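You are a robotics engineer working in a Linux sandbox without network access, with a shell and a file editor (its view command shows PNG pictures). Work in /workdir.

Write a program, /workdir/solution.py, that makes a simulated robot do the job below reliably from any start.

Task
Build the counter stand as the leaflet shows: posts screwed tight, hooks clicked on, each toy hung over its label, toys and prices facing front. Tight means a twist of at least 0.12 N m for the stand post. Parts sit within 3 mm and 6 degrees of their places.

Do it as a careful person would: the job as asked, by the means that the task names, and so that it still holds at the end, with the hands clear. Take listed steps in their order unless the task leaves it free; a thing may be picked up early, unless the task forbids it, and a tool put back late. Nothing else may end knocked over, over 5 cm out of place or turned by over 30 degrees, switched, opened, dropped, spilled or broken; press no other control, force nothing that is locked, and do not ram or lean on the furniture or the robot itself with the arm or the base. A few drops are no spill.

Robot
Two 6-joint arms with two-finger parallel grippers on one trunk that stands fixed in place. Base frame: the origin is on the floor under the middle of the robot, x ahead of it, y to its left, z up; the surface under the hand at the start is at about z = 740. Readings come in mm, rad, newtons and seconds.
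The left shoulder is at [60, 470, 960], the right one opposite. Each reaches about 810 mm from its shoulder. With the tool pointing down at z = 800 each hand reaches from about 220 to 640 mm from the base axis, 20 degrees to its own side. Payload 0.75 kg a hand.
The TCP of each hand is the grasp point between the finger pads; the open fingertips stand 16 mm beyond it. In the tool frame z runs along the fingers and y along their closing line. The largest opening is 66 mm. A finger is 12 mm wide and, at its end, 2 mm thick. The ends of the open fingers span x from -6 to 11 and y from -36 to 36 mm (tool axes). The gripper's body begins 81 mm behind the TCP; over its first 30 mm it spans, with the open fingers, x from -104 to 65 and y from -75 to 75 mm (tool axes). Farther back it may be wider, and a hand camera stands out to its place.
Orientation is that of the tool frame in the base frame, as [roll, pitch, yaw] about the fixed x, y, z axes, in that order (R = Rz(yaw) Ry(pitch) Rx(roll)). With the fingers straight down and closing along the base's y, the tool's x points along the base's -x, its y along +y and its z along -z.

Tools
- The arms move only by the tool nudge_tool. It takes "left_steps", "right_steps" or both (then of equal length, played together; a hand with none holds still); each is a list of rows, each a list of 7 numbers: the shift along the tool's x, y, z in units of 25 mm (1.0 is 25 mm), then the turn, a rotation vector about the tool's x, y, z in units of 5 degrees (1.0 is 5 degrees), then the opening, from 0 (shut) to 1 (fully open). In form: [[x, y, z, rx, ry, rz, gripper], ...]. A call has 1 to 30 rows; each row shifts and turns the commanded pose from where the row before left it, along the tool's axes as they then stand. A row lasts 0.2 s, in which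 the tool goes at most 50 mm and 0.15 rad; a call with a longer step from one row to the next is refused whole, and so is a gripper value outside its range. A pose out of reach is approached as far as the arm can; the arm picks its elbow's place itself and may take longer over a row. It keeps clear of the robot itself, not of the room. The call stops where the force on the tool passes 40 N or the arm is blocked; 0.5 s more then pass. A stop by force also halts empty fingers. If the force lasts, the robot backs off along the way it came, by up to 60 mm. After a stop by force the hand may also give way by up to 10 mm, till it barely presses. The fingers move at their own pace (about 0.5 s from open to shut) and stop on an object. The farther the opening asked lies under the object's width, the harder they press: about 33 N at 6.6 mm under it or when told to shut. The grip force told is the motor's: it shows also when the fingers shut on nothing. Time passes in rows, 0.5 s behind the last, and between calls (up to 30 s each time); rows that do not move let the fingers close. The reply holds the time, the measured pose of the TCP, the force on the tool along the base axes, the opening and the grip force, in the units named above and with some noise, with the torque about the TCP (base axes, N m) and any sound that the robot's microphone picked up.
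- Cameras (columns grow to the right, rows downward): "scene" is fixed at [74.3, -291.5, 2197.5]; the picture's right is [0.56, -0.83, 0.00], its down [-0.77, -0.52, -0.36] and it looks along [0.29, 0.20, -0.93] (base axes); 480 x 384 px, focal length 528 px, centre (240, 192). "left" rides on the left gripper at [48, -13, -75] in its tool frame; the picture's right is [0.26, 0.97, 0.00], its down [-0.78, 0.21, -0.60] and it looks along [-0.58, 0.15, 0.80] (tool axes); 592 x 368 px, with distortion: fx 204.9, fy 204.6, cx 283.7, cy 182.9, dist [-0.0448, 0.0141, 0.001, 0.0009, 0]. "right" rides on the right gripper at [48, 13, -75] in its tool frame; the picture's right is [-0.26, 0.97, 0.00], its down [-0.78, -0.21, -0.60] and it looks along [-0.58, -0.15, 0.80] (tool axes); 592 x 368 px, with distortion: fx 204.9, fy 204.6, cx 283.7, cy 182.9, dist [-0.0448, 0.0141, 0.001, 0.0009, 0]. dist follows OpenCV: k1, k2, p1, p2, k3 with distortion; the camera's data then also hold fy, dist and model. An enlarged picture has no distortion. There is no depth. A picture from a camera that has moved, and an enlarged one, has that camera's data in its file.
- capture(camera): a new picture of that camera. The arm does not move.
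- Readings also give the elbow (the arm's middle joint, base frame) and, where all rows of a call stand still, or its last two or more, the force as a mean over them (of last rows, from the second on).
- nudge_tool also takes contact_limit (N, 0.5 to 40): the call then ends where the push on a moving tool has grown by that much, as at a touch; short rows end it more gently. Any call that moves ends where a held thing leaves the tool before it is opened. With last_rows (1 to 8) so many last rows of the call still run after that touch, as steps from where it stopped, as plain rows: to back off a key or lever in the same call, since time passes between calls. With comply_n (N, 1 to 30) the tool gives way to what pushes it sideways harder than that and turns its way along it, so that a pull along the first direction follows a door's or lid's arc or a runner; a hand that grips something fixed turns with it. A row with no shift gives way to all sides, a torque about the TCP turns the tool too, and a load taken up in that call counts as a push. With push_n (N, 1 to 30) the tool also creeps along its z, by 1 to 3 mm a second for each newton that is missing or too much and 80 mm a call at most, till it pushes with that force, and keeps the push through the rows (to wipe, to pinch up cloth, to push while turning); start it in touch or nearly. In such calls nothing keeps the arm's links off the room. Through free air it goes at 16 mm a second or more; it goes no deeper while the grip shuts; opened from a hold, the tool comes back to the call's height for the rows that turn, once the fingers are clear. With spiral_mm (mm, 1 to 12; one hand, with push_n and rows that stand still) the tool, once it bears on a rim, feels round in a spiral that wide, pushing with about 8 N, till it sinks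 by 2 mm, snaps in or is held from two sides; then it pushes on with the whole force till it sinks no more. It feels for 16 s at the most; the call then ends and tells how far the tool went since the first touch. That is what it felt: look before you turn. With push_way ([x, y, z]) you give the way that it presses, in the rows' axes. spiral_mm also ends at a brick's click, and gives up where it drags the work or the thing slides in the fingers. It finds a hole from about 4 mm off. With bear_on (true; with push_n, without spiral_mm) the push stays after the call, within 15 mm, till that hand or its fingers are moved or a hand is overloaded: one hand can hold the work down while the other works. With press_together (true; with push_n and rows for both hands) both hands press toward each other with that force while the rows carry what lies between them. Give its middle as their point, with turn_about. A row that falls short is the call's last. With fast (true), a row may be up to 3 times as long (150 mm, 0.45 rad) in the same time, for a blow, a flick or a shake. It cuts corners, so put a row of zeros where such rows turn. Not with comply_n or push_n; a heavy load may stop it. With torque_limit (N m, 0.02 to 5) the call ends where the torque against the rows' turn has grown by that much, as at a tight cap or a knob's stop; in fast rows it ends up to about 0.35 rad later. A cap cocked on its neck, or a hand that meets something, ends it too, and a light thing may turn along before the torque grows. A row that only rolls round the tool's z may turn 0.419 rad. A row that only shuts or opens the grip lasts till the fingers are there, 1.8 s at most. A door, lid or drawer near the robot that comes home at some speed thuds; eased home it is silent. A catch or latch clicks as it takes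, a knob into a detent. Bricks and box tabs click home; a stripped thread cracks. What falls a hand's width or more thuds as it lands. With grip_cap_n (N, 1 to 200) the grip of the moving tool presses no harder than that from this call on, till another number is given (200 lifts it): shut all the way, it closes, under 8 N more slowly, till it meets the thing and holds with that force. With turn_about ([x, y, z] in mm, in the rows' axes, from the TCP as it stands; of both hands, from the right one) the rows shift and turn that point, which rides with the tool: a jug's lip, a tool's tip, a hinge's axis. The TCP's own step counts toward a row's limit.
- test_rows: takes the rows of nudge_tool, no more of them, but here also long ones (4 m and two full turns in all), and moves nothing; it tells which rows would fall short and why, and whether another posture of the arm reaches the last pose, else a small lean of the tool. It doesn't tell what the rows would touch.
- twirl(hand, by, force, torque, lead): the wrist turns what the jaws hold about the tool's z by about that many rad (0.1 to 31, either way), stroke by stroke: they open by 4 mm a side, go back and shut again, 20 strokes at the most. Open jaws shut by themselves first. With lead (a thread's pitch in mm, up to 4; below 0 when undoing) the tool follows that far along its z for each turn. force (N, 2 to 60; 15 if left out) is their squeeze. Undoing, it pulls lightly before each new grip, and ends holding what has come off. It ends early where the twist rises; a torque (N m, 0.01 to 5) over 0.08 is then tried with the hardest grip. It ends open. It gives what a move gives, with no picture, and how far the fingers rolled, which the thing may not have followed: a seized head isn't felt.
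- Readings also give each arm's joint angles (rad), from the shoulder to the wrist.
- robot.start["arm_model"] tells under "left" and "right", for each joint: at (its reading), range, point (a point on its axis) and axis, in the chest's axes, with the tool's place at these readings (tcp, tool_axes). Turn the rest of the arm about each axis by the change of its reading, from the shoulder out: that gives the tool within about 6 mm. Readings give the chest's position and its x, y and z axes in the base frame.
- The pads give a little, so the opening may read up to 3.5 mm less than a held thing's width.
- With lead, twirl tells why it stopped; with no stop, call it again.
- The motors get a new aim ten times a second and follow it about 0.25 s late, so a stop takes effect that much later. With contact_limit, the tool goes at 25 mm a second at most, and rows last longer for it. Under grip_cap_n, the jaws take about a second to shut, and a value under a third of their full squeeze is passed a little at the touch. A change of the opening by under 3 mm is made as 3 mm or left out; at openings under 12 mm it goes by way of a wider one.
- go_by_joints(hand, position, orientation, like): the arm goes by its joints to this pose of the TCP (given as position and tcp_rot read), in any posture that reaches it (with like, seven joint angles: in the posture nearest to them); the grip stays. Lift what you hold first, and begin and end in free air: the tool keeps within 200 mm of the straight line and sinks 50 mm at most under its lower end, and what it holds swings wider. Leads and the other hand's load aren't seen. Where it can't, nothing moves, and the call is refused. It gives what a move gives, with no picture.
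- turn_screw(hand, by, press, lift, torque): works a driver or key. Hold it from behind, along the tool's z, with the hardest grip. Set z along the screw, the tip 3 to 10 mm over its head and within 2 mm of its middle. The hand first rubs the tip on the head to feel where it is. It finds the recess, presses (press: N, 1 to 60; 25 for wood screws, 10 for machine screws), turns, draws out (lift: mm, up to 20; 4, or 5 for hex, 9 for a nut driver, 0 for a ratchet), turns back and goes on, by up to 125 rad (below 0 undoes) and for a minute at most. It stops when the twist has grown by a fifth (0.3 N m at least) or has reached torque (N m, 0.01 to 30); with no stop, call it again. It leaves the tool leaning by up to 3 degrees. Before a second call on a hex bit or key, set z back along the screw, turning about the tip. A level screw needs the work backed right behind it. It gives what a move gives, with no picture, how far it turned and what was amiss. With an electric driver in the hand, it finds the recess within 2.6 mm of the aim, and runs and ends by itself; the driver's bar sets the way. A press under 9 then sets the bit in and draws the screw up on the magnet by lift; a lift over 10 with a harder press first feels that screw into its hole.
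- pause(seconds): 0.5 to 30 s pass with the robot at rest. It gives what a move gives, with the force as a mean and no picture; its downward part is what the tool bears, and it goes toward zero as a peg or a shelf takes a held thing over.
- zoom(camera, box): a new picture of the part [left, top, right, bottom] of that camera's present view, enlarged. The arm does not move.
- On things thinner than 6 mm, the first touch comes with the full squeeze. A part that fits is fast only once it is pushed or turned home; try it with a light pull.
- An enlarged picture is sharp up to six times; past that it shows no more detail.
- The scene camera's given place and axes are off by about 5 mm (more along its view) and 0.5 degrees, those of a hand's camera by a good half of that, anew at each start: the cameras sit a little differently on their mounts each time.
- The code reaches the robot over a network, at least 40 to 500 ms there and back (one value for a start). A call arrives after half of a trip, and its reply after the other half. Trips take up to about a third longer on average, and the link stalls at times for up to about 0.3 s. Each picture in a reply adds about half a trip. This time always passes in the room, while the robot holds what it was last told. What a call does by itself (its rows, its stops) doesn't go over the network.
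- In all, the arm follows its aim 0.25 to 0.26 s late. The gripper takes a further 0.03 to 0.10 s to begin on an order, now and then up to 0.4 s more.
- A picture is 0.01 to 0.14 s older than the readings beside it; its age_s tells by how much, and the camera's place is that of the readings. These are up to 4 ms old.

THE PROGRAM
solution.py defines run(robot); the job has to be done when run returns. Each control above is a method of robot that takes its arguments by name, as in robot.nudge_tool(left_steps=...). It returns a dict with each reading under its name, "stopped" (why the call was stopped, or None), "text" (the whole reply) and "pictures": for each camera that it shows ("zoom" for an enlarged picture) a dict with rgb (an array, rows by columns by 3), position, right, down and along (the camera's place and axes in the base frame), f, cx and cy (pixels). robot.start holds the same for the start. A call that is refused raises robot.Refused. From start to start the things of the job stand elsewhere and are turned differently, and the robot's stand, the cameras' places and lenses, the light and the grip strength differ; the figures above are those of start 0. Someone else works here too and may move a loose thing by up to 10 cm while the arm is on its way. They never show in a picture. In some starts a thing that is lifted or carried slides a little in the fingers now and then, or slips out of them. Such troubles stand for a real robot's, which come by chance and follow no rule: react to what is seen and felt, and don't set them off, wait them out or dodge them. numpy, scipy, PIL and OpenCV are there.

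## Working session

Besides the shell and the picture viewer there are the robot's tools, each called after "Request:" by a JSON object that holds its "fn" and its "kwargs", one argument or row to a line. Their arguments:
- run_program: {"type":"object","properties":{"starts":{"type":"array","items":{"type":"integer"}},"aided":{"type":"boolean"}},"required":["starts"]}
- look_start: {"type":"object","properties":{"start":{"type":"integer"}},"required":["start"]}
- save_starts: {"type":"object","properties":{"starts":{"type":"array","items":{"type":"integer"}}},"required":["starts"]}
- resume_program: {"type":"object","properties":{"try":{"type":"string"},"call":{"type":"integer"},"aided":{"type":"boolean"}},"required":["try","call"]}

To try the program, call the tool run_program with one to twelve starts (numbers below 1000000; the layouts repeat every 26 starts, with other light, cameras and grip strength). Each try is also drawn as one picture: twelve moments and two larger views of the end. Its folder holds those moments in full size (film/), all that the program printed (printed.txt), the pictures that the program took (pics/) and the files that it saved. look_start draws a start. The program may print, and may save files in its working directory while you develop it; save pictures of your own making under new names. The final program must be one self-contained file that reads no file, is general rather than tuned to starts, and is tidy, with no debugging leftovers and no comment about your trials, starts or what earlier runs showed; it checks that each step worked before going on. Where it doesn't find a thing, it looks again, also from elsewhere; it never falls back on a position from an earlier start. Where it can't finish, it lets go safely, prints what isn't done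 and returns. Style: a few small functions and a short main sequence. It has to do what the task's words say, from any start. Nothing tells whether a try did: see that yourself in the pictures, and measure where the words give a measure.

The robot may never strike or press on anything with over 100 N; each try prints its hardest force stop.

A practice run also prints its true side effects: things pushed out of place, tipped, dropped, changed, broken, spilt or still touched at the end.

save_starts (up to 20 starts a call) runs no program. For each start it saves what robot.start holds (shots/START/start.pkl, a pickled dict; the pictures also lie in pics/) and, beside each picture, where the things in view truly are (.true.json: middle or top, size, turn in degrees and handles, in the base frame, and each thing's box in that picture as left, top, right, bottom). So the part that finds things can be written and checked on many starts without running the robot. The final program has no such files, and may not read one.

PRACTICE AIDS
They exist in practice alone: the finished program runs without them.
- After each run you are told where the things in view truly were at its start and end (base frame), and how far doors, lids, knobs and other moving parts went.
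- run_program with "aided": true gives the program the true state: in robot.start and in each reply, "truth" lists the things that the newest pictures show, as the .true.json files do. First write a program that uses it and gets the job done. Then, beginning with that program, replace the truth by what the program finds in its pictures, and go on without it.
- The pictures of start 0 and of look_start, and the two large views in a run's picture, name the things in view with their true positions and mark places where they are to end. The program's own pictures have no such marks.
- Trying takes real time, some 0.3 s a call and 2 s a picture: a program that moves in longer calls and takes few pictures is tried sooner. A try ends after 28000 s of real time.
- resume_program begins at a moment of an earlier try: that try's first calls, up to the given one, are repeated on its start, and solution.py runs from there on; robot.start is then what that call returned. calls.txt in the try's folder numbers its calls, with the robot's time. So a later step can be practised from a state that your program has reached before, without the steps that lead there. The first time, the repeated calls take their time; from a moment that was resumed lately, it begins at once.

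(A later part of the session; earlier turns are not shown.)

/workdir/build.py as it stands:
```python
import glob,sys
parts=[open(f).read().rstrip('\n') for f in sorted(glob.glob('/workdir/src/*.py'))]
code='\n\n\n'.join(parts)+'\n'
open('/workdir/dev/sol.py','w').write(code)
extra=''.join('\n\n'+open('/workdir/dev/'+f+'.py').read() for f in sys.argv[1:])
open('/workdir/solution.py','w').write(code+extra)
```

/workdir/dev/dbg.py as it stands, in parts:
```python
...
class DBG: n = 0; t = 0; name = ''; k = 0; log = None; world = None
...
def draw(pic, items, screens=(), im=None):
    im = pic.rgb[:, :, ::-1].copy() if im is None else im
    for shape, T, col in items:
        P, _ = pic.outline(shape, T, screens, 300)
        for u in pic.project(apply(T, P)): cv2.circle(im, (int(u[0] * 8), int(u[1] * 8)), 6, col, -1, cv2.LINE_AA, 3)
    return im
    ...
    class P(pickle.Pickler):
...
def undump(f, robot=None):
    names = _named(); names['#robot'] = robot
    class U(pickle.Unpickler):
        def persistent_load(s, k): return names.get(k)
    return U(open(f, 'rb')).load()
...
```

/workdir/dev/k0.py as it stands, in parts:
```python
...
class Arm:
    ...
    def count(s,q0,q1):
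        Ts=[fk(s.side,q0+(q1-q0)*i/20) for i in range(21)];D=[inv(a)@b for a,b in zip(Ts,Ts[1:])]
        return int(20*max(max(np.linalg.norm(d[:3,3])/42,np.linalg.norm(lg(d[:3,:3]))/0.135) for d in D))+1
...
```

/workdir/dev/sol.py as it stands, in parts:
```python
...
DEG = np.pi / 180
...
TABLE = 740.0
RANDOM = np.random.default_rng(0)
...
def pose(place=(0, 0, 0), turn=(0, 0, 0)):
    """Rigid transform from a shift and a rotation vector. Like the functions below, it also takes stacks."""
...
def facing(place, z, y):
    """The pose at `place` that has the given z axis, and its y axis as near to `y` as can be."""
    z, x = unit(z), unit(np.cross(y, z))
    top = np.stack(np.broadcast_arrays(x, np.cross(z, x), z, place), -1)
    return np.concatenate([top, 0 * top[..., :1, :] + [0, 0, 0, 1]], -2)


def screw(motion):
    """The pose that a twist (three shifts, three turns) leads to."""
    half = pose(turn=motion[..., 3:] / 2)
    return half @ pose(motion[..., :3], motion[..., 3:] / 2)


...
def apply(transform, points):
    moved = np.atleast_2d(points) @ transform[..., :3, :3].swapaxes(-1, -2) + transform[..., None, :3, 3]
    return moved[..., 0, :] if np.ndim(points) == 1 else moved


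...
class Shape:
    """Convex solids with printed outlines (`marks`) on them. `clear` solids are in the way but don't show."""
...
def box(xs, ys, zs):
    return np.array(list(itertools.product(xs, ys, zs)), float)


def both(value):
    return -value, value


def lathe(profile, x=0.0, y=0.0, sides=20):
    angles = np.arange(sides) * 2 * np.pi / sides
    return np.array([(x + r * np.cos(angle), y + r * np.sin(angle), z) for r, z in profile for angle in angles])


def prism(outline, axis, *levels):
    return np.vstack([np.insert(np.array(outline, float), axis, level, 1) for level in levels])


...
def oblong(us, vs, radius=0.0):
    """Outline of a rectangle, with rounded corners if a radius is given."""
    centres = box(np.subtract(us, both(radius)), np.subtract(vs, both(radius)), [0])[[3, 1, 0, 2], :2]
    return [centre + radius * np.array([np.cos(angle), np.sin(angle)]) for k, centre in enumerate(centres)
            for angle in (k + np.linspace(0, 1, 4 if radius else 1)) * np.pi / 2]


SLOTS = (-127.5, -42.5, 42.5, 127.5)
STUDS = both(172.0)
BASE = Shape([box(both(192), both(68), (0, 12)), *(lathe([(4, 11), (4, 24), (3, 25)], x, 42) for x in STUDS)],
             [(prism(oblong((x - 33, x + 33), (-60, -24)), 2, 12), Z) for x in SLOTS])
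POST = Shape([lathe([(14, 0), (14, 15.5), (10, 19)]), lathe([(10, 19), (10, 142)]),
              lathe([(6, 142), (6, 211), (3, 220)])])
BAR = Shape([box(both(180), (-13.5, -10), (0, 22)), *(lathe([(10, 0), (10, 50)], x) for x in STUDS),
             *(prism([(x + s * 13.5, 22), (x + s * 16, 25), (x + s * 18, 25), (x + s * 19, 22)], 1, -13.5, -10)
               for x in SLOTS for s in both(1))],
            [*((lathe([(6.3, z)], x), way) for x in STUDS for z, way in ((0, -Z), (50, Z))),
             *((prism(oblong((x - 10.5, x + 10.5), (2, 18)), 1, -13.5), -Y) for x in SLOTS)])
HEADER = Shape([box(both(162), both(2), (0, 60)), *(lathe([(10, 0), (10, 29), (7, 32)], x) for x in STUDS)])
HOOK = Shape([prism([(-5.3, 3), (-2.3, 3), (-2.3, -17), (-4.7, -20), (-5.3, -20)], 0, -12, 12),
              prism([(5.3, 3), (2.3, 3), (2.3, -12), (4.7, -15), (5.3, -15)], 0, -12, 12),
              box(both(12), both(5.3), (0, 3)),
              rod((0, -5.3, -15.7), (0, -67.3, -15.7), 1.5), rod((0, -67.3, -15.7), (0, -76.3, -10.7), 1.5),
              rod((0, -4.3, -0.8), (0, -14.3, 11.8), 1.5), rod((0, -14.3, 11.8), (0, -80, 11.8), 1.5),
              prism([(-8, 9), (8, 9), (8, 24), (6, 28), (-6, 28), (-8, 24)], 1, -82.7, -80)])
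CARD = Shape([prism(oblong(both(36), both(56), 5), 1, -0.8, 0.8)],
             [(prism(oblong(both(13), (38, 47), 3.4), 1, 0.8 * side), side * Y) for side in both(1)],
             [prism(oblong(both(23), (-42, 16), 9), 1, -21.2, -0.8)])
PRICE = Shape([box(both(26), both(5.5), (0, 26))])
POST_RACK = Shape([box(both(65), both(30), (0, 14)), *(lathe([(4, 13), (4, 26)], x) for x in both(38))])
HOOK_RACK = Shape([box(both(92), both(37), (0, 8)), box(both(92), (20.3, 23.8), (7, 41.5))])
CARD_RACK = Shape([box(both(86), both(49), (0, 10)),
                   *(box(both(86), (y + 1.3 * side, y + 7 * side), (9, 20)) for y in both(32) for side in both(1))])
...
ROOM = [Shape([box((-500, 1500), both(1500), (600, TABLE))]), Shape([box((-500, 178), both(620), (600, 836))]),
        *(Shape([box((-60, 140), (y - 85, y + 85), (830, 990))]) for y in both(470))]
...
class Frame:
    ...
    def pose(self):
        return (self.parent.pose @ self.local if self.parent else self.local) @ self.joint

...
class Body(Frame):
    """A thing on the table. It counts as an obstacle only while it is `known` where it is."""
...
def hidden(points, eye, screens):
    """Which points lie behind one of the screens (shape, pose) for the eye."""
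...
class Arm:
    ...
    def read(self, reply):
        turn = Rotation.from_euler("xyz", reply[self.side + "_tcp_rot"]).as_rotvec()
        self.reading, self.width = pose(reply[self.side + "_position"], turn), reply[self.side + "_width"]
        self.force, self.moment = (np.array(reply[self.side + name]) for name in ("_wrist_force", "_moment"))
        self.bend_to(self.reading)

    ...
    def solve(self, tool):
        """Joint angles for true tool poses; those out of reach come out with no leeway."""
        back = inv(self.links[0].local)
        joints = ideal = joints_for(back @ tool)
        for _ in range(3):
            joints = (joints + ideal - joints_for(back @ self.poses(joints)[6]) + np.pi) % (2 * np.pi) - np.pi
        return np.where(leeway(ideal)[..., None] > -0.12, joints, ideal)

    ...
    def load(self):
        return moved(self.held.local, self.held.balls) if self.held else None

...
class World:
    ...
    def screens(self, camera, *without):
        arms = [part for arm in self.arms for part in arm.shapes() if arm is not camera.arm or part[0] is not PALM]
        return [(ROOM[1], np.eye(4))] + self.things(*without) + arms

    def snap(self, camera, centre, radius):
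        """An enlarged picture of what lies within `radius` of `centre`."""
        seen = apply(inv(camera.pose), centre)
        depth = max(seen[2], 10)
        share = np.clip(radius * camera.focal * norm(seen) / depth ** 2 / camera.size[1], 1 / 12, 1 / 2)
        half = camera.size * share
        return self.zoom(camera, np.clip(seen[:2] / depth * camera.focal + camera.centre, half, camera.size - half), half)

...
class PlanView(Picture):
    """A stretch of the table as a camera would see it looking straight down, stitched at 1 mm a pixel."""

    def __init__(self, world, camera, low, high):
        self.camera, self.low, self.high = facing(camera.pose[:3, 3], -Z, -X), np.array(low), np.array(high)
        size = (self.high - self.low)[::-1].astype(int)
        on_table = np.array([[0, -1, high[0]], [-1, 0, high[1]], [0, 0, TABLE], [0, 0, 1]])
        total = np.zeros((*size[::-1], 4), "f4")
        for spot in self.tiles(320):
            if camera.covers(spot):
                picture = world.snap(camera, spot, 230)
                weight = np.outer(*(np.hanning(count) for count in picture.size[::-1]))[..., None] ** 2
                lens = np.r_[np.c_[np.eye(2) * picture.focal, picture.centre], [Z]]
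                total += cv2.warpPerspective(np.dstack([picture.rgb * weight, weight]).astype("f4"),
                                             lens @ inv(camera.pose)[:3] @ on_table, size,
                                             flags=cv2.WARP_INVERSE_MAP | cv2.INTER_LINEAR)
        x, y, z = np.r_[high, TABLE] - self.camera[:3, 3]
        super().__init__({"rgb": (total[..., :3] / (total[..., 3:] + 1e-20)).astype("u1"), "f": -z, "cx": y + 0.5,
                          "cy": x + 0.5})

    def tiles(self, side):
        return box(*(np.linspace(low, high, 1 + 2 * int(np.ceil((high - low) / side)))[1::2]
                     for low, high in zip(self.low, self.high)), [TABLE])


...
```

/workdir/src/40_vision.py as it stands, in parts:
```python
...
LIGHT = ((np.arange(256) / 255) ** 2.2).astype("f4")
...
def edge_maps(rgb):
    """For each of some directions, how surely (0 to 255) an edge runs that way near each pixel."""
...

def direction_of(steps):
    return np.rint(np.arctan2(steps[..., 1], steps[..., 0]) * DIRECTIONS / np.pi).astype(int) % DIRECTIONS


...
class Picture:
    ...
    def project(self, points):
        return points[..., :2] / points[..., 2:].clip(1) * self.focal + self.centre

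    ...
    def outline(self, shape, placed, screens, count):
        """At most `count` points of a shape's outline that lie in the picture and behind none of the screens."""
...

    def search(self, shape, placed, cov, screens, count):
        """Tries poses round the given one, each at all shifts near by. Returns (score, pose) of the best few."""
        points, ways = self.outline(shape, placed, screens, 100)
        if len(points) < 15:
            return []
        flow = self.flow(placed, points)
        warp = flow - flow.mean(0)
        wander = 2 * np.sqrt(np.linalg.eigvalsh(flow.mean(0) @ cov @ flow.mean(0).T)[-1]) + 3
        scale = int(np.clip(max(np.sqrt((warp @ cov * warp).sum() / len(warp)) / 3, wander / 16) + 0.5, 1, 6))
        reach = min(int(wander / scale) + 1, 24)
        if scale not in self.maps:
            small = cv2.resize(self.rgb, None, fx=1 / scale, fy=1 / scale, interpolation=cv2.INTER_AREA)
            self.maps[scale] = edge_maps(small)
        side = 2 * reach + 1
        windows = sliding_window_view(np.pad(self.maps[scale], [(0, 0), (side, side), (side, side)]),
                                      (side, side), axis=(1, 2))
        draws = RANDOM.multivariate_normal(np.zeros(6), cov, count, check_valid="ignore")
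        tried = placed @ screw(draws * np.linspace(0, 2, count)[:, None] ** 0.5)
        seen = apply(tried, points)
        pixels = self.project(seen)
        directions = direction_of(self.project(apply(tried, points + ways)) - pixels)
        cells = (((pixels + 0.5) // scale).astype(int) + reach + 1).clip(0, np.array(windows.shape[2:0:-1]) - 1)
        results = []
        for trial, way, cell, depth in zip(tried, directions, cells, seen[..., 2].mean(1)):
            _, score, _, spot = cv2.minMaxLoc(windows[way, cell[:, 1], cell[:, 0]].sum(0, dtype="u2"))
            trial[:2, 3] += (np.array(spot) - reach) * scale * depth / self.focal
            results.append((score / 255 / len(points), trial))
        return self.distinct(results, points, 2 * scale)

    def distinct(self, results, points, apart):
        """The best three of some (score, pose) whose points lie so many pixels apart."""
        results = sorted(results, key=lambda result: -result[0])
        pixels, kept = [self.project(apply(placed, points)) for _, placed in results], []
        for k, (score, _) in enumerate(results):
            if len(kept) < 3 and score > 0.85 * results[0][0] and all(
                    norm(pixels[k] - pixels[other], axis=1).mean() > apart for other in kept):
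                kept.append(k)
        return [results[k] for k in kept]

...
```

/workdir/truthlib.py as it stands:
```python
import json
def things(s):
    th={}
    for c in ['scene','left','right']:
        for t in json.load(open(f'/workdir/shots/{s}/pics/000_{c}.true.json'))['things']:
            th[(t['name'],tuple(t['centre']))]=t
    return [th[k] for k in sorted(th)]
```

View /workdir/tmp/a.png

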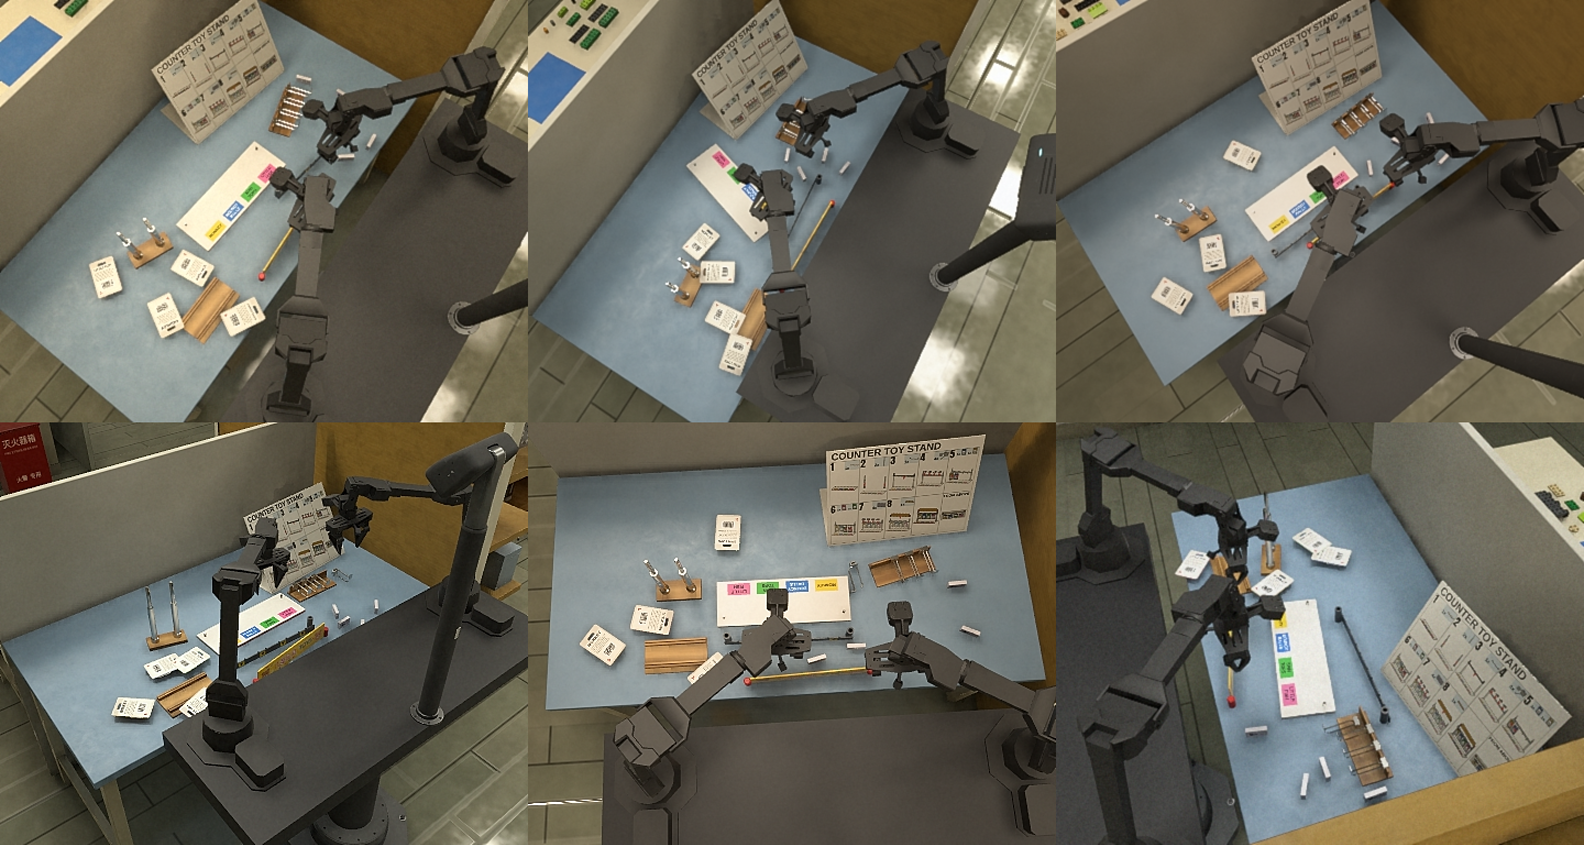

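```bash
cd /workdir && python - <<'E'
import cv2,numpy as np,pickle,sys
np.set_printoptions(precision=1,suppress=True)
def bp(s,u,v,ox,oy,ax,val):
    p=pickle.load(open(f'/workdir/shots/{s}/start.pkl','rb'))['pictures']['scene']; u=(u-ox)/1.1; v=(v-oy)/1.1
    d=(u-p['cx'])/p['f']*np.array(p['right'])+(v-p['cy'])/p['f']*np.array(p['down'])+p['along']; P=np.array(p['position'])
    return P+d*(val-P[ax])/d[ax]
c=bp(17,1003,455,528,422,2,740); print('17 table corner',c,'wall corner',bp(17,1024,423,528,422,0,c[0]+15), 'front',bp(17,548,710,528,422,2,740))
c=bp(25,100,597,0,422,2,740); print('25 back',c,bp(25,314,432,0,422,0,c[0]+15), bp(25,430,582,0,422,2,740))
print('mast',bp(38,943,276,528,0,2,836),bp(16,462,317,0,0,2,836))
print('28 wall top',[bp(28,1450,795,1056,422,2,z) for z in (1300,1400,1500,1600)], bp(28,1372,474,1056,422,2,740), bp(28,1172,514,1056,422,2,740))
print('38 near edge',[bp(38,937,2,528,0,1,y) for y in (-650,-700,-750)], bp(38,900,78,528,0,2,740), bp(38,850,40,528,0,2,740))
print('16 near edge',[bp(16,505,2,0,0,1,y) for y in (-650,-700,-750)], [bp(16,383,203,0,0,2,0)], bp(16,400,78,0,0,2,740))
sys.path.insert(0,'.'); from solution import *
p,w=undump('runs/028_start29/ms.pkl')
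def ray(u,v): d=p.camera[:3,:3]@np.r_[(np.array([u+680,v+100])-p.centre)/p.focal,1]; return p.camera[:3,3],d
def at(u,v,z): o,d=ray(u,v); return o+d*(z-o[2])/d[2]
a,b=at(81,413,742),at(499,351,742); print(a,b,norm(a-b))
for z in (1000,1010,1020,1030): c,d=at(49,102,z),at(553,26,z); print(z,c,d,norm(c-d),norm(c-a))
E
```

```text
17 table corner [ 984.7 -594.6  740. ] wall corner [ 999.7 -605.9  880.5] front [256.4 797.9 740. ]
25 back [971.5 424.3 740. ] [ 986.5 -627.4 1120.1] [ 282.1 -629.5  740. ]
mast [-207.9   -9.1  836. ] [-203.8   -8.6  836. ]
28 wall top [array([ 525.4, -643.5, 1300. ]), array([ 488.9, -676.9, 1400. ]), array([ 452.4, -710.3, 1500. ]), array([ 415.9, -743.7, 1600. ])] [1011.8  739.3  740. ] [284.1 736.4 740. ]
38 near edge [array([ 205. , -650. , 1175.2]), array([ 211.3, -700. , 1128.8]), array([ 217.6, -750. , 1082.4])] [ 236.5 -690.2  740. ] [ 493.8 -756.9  740. ]
16 near edge [array([ 172.8, -650. , 1222.8]), array([ 175.4, -700. , 1179.4]), array([ 178., -750., 1136.])] [array([ 169.2, -573.4,    0. ])] [ 350.6 -668.7  740. ]
[586.19  18.98 742.  ] [ 648.11 -398.47  742.  ] 422.0174920208615
1000 [ 739.73   42.52 1000.  ] [ 802.74 -375.33 1000.  ] 422.58155025652735 301.1520460845434
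1010 [ 733.64   42.2  1010.  ] [ 796.15 -372.35 1010.  ] 419.23091950599996 306.76552732544747
1020 [ 727.56   41.87 1020.  ] [ 789.57 -369.36 1020.  ] 415.88028875547246 312.71703776442286
1030 [ 721.47   41.54 1030.  ] [ 782.98 -366.37 1030.  ] 412.52965800494496 318.98765762893345
```

```bash
cd /workdir && ls runs/028_start29/film runs/028_start29/pics | head -40 | tr '\n' ' '; grep -h "move r" runs/028_start29/log.txt runs/028_start26/log.txt | cut -c1-200; python - <<'E'
import cv2,numpy as np
a=cv2.imread('/workdir/runs/028_start29/film.png'); print(a.shape); cv2.imwrite('/workdir/tmp/a.png',a[a.shape[0]//2:])
E
```

```text
runs/028_start29/film: 00_0s.png 01_6s.png 02_6s.png 03_11s.png 04_11s.png 05_19s.png 06_19s.png 07_25s.png 08_25s.png 09_30s.png 10_30s.png 11_30s.png  runs/028_start29/pics: 000_left.json 000_left.png 000_right.json 000_right.png 000_scene.json 000_scene.png 014_zoom.json 014_zoom.png 015_zoom.json 015_zoom.png 016_zoom.json 016_zoom.png 017_zoom.json 017_zoom.png 018_zoom.json 018_zoom.png 020_zoom.json 020_zoom.png 021_zoom.json 021_zoom.png 022_zoom.json 022_zoom.png 023_zoom.json 023_zoom.png 024_zoom.json [2 4s c1]     move r 6 2.4s tcp [ 280.1  -65.1 1112.8] miss [-1.3 -2.7 12.8] dq [  0.1 -21.2 -10.6  -1.1   4.8  -0.1] F [-3.2 -6.3 -4.1] w 66.0
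[8 19s c1]     move r 2 5.4s tcp [ 227.4 -572.9 1129.2] miss [17.4 27.1  9.2] dq [107.5 -24.2 -14.   56.   -0.  -30.7] F [15.2 32.4 11.2] w 66.0
[2 6s c1]     move r 15 3.9s tcp [ 389.5 -149.8 1109.5] miss [ 0.7 -0.7  9.5] dq [ -1.2 -11.6 -14.8  -2.3  -0.7   0.2] F [2.7 3.1 2.2] w 66.0
[8 20s c1]     move r 2 4.9s tcp [ 223.8 -575.8 1127. ] miss [13.8 24.2  7. ] dq [ 91.3 -23.3  -7.5  49.5   4.1 -17.6] F [ 9.4 30.2  7.7] w 66.0
(1000, 1280, 3)
```

View /workdir/tmp/a.png

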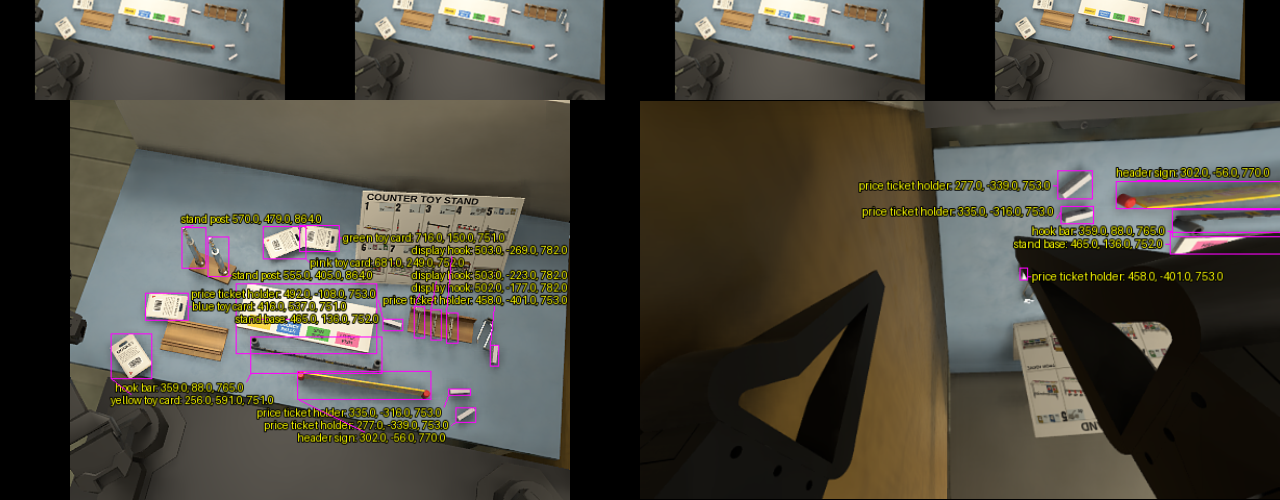

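```bash
cd /workdir; grep -h "move r" runs/028_*/log.txt | awk 'NR%2==0' | sed -E 's/ +/ /g' | cut -d' ' -f8-16 | tr '\n' ';'; python - <<'E'
import sys; sys.path.insert(0,'.'); from solution import *
for n,sh,com in [('bar',BAR,(0,-7,17)),('header',HEADER,(0,0,28)),('hook',HOOK,(0,-28,-2)),('card',CARD,(0,-6,-8)),('post',POST,(0,0,85))]:
    h=ConvexHull(sh.ends.reshape(-1,3)); eq=np.unique(h.equations.round(3),axis=0); d=eq[:,:3]@com+eq[:,3]; foot=com-eq[:,:3]*d[:,None]
    ok=(foot@eq[:,:3].T+eq[:,3]).max(1)<0.1
    print(n,[(e[:3].round(2).tolist(),round(-x,1)) for e,x in zip(eq[ok],d[ok].tolist())][:12 if n!='post' else 2])
p,w=undump('runs/028_start29/ms.pkl')
H=cv2.getPerspectiveTransform(np.float32([[81,413],[499,351],[553,26],[49,102]])+np.float32([680,100]),np.float32([[0,0],[422,0],[422,301],[0,301]]))
g=cv2.warpPerspective(p.rgb,H,(422,301)).mean(2)
for ax in (0,1):
    m=np.median(g,axis=ax); d=m[2:-2]-(m[:-4]+m[4:])/2; print(np.flatnonzero((d<-9)&(d<np.roll(d,1))&(d<np.roll(d,-1)))+2)
from truthlib import things
print(sorted({(t['centre'][2],t['tilt']) for s in range(26) for t in things(s) if 'hook' in t['name'] and 'bar' not in t['name']}))
print(sorted([(t['tilt'],t['centre'][2],s) for s in range(26) for t in things(s) if 'card' in t['name'] and abs(t['tilt']-90)>3]))
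E
```

```text
tcp [ 223.8 -575.8 1127. ] miss [13.8 24.2;tcp [ 209.7 -600.6 1122.7] miss [-0.3 -0.6 2.7];tcp [ 209.6 -600.7 1121.4] miss [-0.4 -0.7 1.4];tcp [ 227.4 -572.9 1129.2] miss [17.4 27.1 9.2];tcp [ 209.3 -600.2 1121.6] miss [-0.7 -0.2 1.6];tcp [ 208.4 -599.8 1120.1] miss [-1.6 0.2 0.1];tcp [ 209.8 -600.5 1121.7] miss [-0.2 -0.5 1.7];tcp [ 210.3 -600.4 1122.1] miss [ 0.3 -0.4;tcp [ 209.3 -600.1 1122.3] miss [-0.7 -0.1 2.3];tcp [ 211.1 -599.4 1121.4] miss [1.1 0.6 1.4];tcp [ 209.4 -599.1 1120.7] miss [-0.6 0.9 0.7];tcp [ 226.1 -574.2 1128.5] miss [16.1 25.8 8.5];bar [([0.0, -1.0, -0.0], 6.5), ([0.0, 0.0, -1.0], 17.0), ([-0.0, -0.0, 1.0], 33.0), ([0.0, 1.0, 0.0], 17.0)]
header [([0.0, -1.0, 0.0], 10.0), ([0.0, -0.97, 0.25], 9.9), ([0.0, 0.0, -1.0], 28.0), ([-0.0, -0.0, 1.0], 32.0), ([-0.0, 0.97, 0.25], 9.9), ([0.0, 1.0, -0.0], 10.0)]
hook [([-1.0, -0.05, -0.0], 10.8), ([-0.39, 0.23, 0.89], 16.9), ([0.0, -0.04, -1.0], 17.0), ([-0.0, 0.22, 0.98], 17.9), ([0.0, 1.0, 0.0], 33.3), ([0.39, 0.23, 0.89], 16.9), ([1.0, -0.05, 0.0], 10.8)]
card [([-0.84, -0.54, -0.0], 27.6), ([0.0, -1.0, -0.0], 15.2), ([0.0, 1.0, -0.0], 6.8), ([0.84, -0.54, 0.0], 27.6)]
post [([-0.99, -0.16, 0.03], 11.7), ([-0.99, 0.16, 0.03], 11.7)]
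[  8  88 170 183 251 332 412]
[  6  76 138 269 293 298]
[(750.0, 90), (754.0, 85), (762.0, 3), (766.0, 10), (769.0, 5), (770.0, 4), (782.0, 3)]
[(10, 800.0, 8), (70, 770.0, 22), (77, 761.0, 13), (80, 757.0, 0), (84, 757.0, 10), (84, 758.0, 1), (86, 757.0, 18), (94, 755.0, 20), (98, 754.0, 19), (99, 754.0, 12), (100, 754.0, 6), (100, 754.0, 15), (100, 754.0, 19), (118, 758.0, 9)]
```

```bash
cd /workdir && cat > ed.py <<'E'
def sub(f, *pairs):
    import glob
    f = glob.glob('/workdir/src/%s*' % f)[0] if not f.startswith('/') else f
    s = open(f).read()
    for a, b in zip(pairs[::2], pairs[1::2]):
        assert s.count(a) == 1, (s.count(a), a)
        s = s.replace(a, b)
    open(f, 'w').write(s)
E
python - <<'E'
from ed import sub
sub('20', '''    """Convex solids with printed outlines (`marks`) on them. `clear` solids are in the way but don't show."""

    def __init__(self, solids, marks=(), clear=()):''', '''    """Convex solids with printed outlines (`marks`) on them. `clear` solids are in the way but don't show.

    `downs` are those of its directions that may point down while it rests on the table.
    """

    def __init__(self, solids, marks=(), clear=(), downs=(-Z,)):''',
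'''norm(self.high - self.low) / 2
''', '''norm(self.high - self.low) / 2
        self.rests = inv(facing(self.middle, -np.array(downs), [0.001, 1, 0.001]))
        self.rests[:, 2, 3] -= apply(self.rests, np.vstack(self.ends))[..., 2].min(1)
''',
'''              lathe([(6, 142), (6, 211), (3, 220)])])''', '''              lathe([(6, 142), (6, 211), (3, 220)])], downs=[-Z, (1, 0, 0.03)])''',
'''1, -13.5), -Y) for x in SLOTS)])''', '''1, -13.5), -Y) for x in SLOTS)], downs=[-Z, -Y, Y])''',
'''(7, 32)], x) for x in STUDS)])''', '''(7, 32)], x) for x in STUDS)],
               downs=[-Z, (0, 1, 0.1)])''',
'''(-8, 24)], 1, -82.7, -80)])''', '''(-8, 24)], 1, -82.7, -80)],
             downs=[(0, -0.04, -1), (-1, -0.05, 0), (1, -0.05, 0), (0, 0.22, 1)])''',
'''1, -21.2, -0.8)])''', '''1, -21.2, -0.8)], [-Y, Y, -Z])''',
'''PRICE = Shape([box(both(26), both(5.5), (0, 26))])''', '''PRICE = Shape([box(both(26), both(5.5), (0, 26))], downs=[-Z, Y])''',
'''POST_HOLDER = POST_RACK  # DEV
''', '''EASEL = pose(2 * Z, -31 * DEG * X)
LEAFLET = Shape([apply(EASEL, box(both(211), (0, 2), (0, 301)))],
                [(apply(EASEL, prism(oblong((x, x + 80.8), zs), 1, 0)), -EASEL[:3, 1])
                 for x in (-202, -40.4, 121.2) for zs in ((7, 138), (138, 269))],
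                [prism([(2, 0), (200, 0), (158, 258)], 0, -211, 211)])
POST_HOLDER = POST_RACK  # DEV
''',
'''ROOM = [Shape([box((-500, 1500), both(1500), (600, TABLE))]), Shape([box((-500, 178), both(620), (600, 836))]),
        *(Shape([box((-60, 140), (y - 85, y + 85), (830, 990))]) for y in both(470))]''',
'''TRUNK = [Shape([box((-500, 178), both(620), (760, 836))]), Shape([box((-245, -165), both(45), (830, 1700))]),
         *(Shape([box((-60, 140), (y - 85, y + 85), (830, 990))]) for y in both(470))]
KEEP_OUT = [Shape([box((-500, 1500), both(1500), (600, TABLE))]), Shape([box((915, 1500), both(1500), (600, 1800))]),
            Shape([box((100, 1500), (-1500, -630), (600, 1800))])]''')
sub('60', "for shape in ROOM]", "for shape in TRUNK + KEEP_OUT]", "[(ROOM[1], np.eye(4))] +", "[(shape, np.eye(4)) for shape in TRUNK] +")
sub('50', '''        goal = self.solve(facing((210, 600 * self.sign, 1120), -Z, Y))
''', '''        goal = self.solve(facing((40, 250 * self.sign, 1120), -Z, self.sign * X))
''')
sub('40', '''def hidden(points, eye, screens):''', '''def hidden(points, eye, screens, grown=0.8):''', "(shape.radius + 1) ** 2", "(shape.radius + grown) ** 2", "apply(back, eye), 0.8)", "apply(back, eye), grown)")
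E
python build.py dbg x; python - <<'E'
import sys; sys.path.insert(0,'/workdir'); from solution import *
p,w=undump('/workdir/runs/028_start29/ms.pkl')
for a in w.arms: print(a.solve(facing((40, 250 * a.sign, 1120), -Z, a.sign * X)))
print(HOOK.rests.round(2)[:2], CARD.rests.round(2)[0])
E
```

```text
[-1.66 -0.44  1.8   0.    1.78 -0.09]
[ 1.66 -0.44  1.8   0.    1.78  0.09]
[[[ 1.   -0.    0.   -0.04]
  [ 0.    1.   -0.04 38.83]
  [ 0.    0.04  1.   20.2 ]
  [ 0.    0.    0.    1.  ]]

 [[-0.    0.   -1.    4.04]
  [-0.05  1.    0.   38.65]
  [ 1.    0.05  0.   12.25]
  [ 0.    0.    0.    1.  ]]] [[-0.71 -0.    0.71 -0.  ]
 [ 0.71  0.    0.71  0.  ]
 [ 0.    1.    0.   21.2 ]
 [ 0.    0.    0.    1.  ]]
```

```bash
cd /workdir && python - <<'E'
from ed import sub
s=open('src/40_vision.py').read()
a=s.index("        reach = min(int(wander / scale) + 1, 24)"); b=s.index("    def distinct(")
s=s[:a]+'''        windows = windows_on(self.edges(scale), min(int(wander / scale) + 1, 24))
        draws = RANDOM.multivariate_normal(np.zeros(6), cov, count, check_valid="ignore")
        tried = placed @ screw(draws * np.linspace(0, 2, count)[:, None] ** 0.5)
        return self.distinct([self.slide(windows, scale, trial, points, ways) for trial in tried], points, 2 * scale)

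'''+s[b:]
open('src/40_vision.py','w').write(s)
sub('40','''    def search(self,''','''    def edges(self, scale):
        if scale not in self.maps:
            small = cv2.resize(self.rgb, None, fx=1 / scale, fy=1 / scale, interpolation=cv2.INTER_AREA)
            self.maps[scale] = edge_maps(small)
        return self.maps[scale]

    def slide(self, windows, scale, placed, points, ways):
        """The best (score, pose) that comes of sliding an outline about in the windows."""
        seen = apply(placed, points)
        pixels, reach, placed = self.project(seen), windows.shape[-1] // 2, placed.copy()
        directions = direction_of(self.project(apply(placed, points + ways)) - pixels)
        columns, rows = (((pixels + 0.5) // scale).astype(int) + reach + 1).clip(0, np.subtract(windows.shape[2:0:-1], 1)).T
        _, score, _, spot = cv2.minMaxLoc(windows[directions, rows, columns].sum(0, dtype="u2"))
        placed[:2, 3] += (np.array(spot) - reach) * scale * seen[:, 2].mean() / self.focal
        return score / 255 / len(points), placed

    def search(self,''','''def direction_of(''','''def windows_on(maps, reach):
    """For each pixel of the edge maps, and for some beyond their border, the square that reaches so far round it."""
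    side = 2 * reach + 1
    return sliding_window_view(np.pad(maps, [(0, 0), (side, side), (side, side)]), (side, side), axis=(1, 2))


def direction_of(''')
E
cat > src/65_survey.py <<'E'
# -------------------------------------------------------------------------------------------- searching the table

WORKPLACE = (200, -580), (830, 700)
UNSEEN = 0.42


def tiles(low, high, side):
    """The middles of tiles, at most so wide, that cover a stretch of the table."""
    return box(*(np.linspace(a, b, 1 + 2 * int(np.ceil((b - a) / side)))[1::2] for a, b in zip(low, high)), [TABLE])


class PlanView(Picture):
    """A stretch of the table as a camera would see it looking straight down, stitched at 1 mm a pixel."""

    def __init__(self, world, camera, low, high):
        self.camera, self.pose, self.stretch = camera, facing(camera.pose[:3, 3], -Z, -X), (low, high)
        low, high = np.subtract(low, (50, 130)), np.add(high, 130)
        size = (high - low)[::-1].astype(int)
        on_table = np.array([[0, -1, high[0]], [-1, 0, high[1]], [0, 0, TABLE], [0, 0, 1]])
        total = np.zeros((*size[::-1], 4), "f4")
        for spot in filter(camera.covers, tiles(low, high, 320)):
            picture = world.snap(camera, spot, 230)
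            weight = np.outer(*(np.hanning(count) for count in picture.size[::-1]))[..., None] ** 2
            lens = np.r_[np.c_[np.eye(2) * picture.focal, picture.centre], [Z]]
            total += cv2.warpPerspective(np.dstack([picture.rgb * weight, weight]).astype("f4"),
                                         lens @ inv(camera.pose)[:3] @ on_table, size,
                                         flags=cv2.WARP_INVERSE_MAP | cv2.INTER_LINEAR)
        x, y, z = np.r_[high, TABLE] - self.pose[:3, 3]
        super().__init__({"rgb": (total[..., :3] / (total[..., 3:] + 1e-20)).astype("u1"), "f": -z, "cx": y + 0.5,
                          "cy": x + 0.5})

    def free_edges(self, scale, screens):
        """The edge maps, made to say neither yes nor no where the screens are."""
        maps = self.edges(scale).copy()
        pixels = (np.indices(maps.shape[1:]).reshape(2, -1)[::-1].T + 0.5) * scale - 0.5
        points = apply(self.pose, np.c_[pixels - self.centre, np.full(len(pixels), self.focal)])
        maps[:, hidden(points, self.pose[:3, 3], screens, 4).reshape(maps.shape[1:])] = 255 * UNSEEN
        return maps

    def proposals(self, shape, turns, screens):
        """(score, pose in the view) of the shape in each way that it can rest, at its best place in each tile."""
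        scale, results = int(np.clip(shape.radius / 26, 3, 8)), []
        maps = self.free_edges(scale, screens)
        for rest in shape.rests:
            corners = apply(rest, np.vstack(shape.ends))
            side = np.clip(7 * scale * (self.focal / corners[:, 2].max() - 1), 50, 220)
            yaws = np.arange(0, 2 * np.pi / (turns if rest[2, 2] > 0.99 else 1), 2 * scale / norm(corners[:, :2], axis=1).max())
            windows = windows_on(maps, int(side / 2 / scale) + 2)
            for placed in np.vstack(inv(self.pose) @ pose(tiles(*self.stretch, side), yaws[:, None, None] * Z) @ rest):
                results.append(self.slide(windows, scale, placed, *shape.outline(inv(placed)[:3, 3], 90)))
        return sorted(results, key=lambda result: -result[0])
E
python build.py dbg x
cat > dev/det.py <<'E'
import sys, glob, re; sys.path.insert(0,'/workdir'); from solution import *
from truthlib import things
os.makedirs('/workdir/tmp/det',exist_ok=True); os.chdir('/workdir/tmp/det')
def data(s):
    f=glob.glob('/workdir/runs/02[78]_start%d/ms.pkl'%s)[0]; p,w=undump(f)
    if isinstance(w,list):
        w=undump('/workdir/runs/028_start27/ms.pkl')[1]
    p.pose=p.camera; w.scene.local=p.pose; p.camera=w.scene; p.stretch=WORKPLACE; p.light=cv2.GaussianBlur(LIGHT[p.rgb],(0,0),.6); p.maps={}
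    return p,w
E
cat > tmp/t.py <<'E'
import sys; sys.path.insert(0,'/workdir/dev'); from det import *
s=int(sys.argv[1]); p,w=data(s); im=p.rgb[...,::-1].copy()
for name,sh,turns,n in [('base',BASE,1,1),('leaf',LEAFLET,1,1),('sign',HEADER,2,1),('post',POST,18,2),('card',CARD,1,4),('bar',BAR,1,1),('crack',CARD_RACK,2,1),('prack',POST_RACK,2,1),('hrack',HOOK_RACK,1,1),('price',PRICE,2,4),('hook',HOOK,1,4)]:
    t=time.time(); scr=w.screens(w.scene,*[b for b in w.bodies if b.name=='hrack']); R=p.proposals(sh,turns,scr); out=[]; M=[]
    for sc,T in R[:3000]:
        m=p.project(apply(T,sh.middle))
        if all(norm(m-k)>sh.radius*.4 for k in M):
            M.append(m); out.append(round(sc,2))
            if len(M)<=n: b=Body(w.belief,name,sh); b.local=p.pose@T; b.known=True; w.bodies.append(b)
            if len(M)<=n+1: draw(p,[(sh,T,(0,255,0) if len(M)<=n else (0,0,255))],im=im)
            if len(M)>n+2: break
    print(name,len(R),'%.1fs'%(time.time()-t),out)
cv2.imwrite('/workdir/tmp/a.png',im)
E
python tmp/t.py 35
```

```text
base 1656 0.4s [0.91, 0.84, 0.8, 0.79]
leaf 2576 0.5s [0.83, 0.8, 0.8, 0.76]
sign 2232 0.6s [0.92, 0.9, 0.89, 0.88]
post 1650 0.5s [0.84, 0.79, 0.78, 0.78, 0.78]
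card 3568 1.0s [0.99, 0.99, 0.98, 0.98, 0.97, 0.97, 0.96]
bar 4464 1.3s [0.84, 0.84, 0.83, 0.82]
crack 936 0.3s [0.86, 0.73, 0.73, 0.73]
prack 684 0.3s [0.83, 0.83, 0.76, 0.76]
hrack 1872 0.5s [0.83, 0.82, 0.73, 0.73]
price 810 0.3s [0.92, 0.89, 0.88, 0.88, 0.87, 0.86, 0.84]
hook 3708 1.3s [0.79, 0.77, 0.77, 0.76, 0.75, 0.74, 0.74]
```

View /workdir/tmp/a.png

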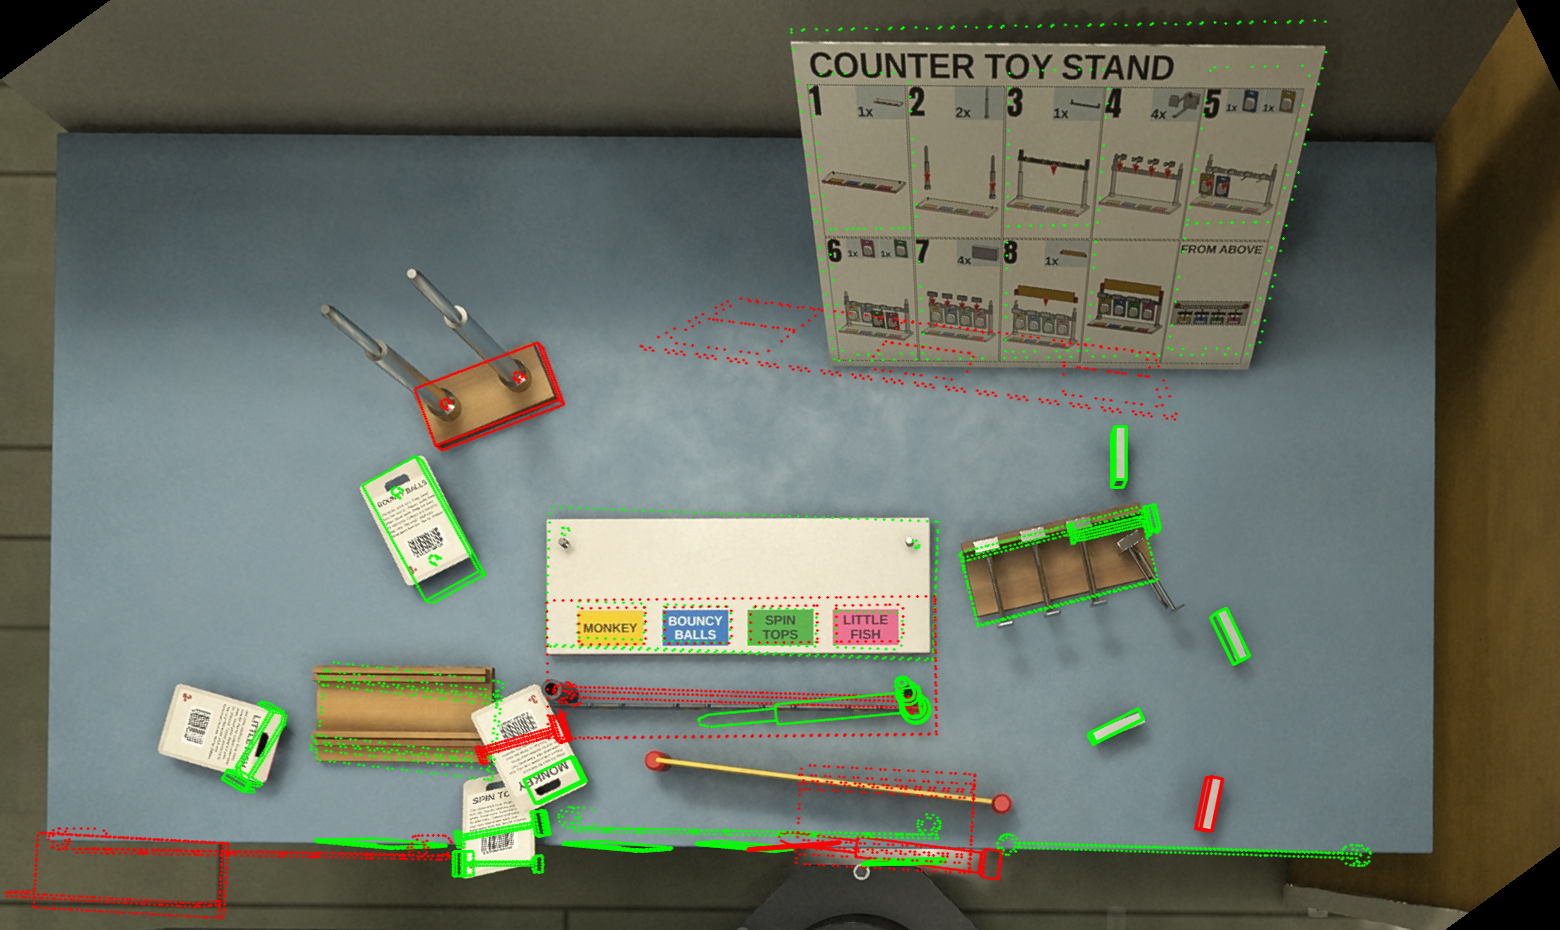

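```bash
cd /workdir && cat > tmp/t2.py <<'E'
import sys; sys.path.insert(0,'/workdir/dev'); from det import *
rows=[]
for s in (35,34,30,22):
    p,w=data(s); o=len(p.rgb)-930; im=p.rgb[o+280:o+900,140:1340].astype('f4'); L=np.log(cv2.GaussianBlur(im,(0,0),.8)+8); L-=np.median(L.reshape(-1,3),0)
    wa=L[...,0]-L[...,2]; br=L.mean(2)
    f=lambda x:cv2.applyColorMap((x*255).clip(0,255).astype('u1'),cv2.COLORMAP_TURBO)
    rows.append(np.hstack([f((wa+.25)/1.5),f((br+1)/2)]))
cv2.imwrite('/workdir/tmp/a.png',cv2.resize(np.vstack(rows),None,fx=.62,fy=.62,interpolation=cv2.INTER_AREA))
E
python tmp/t2.py
```

```text
(no output)
```

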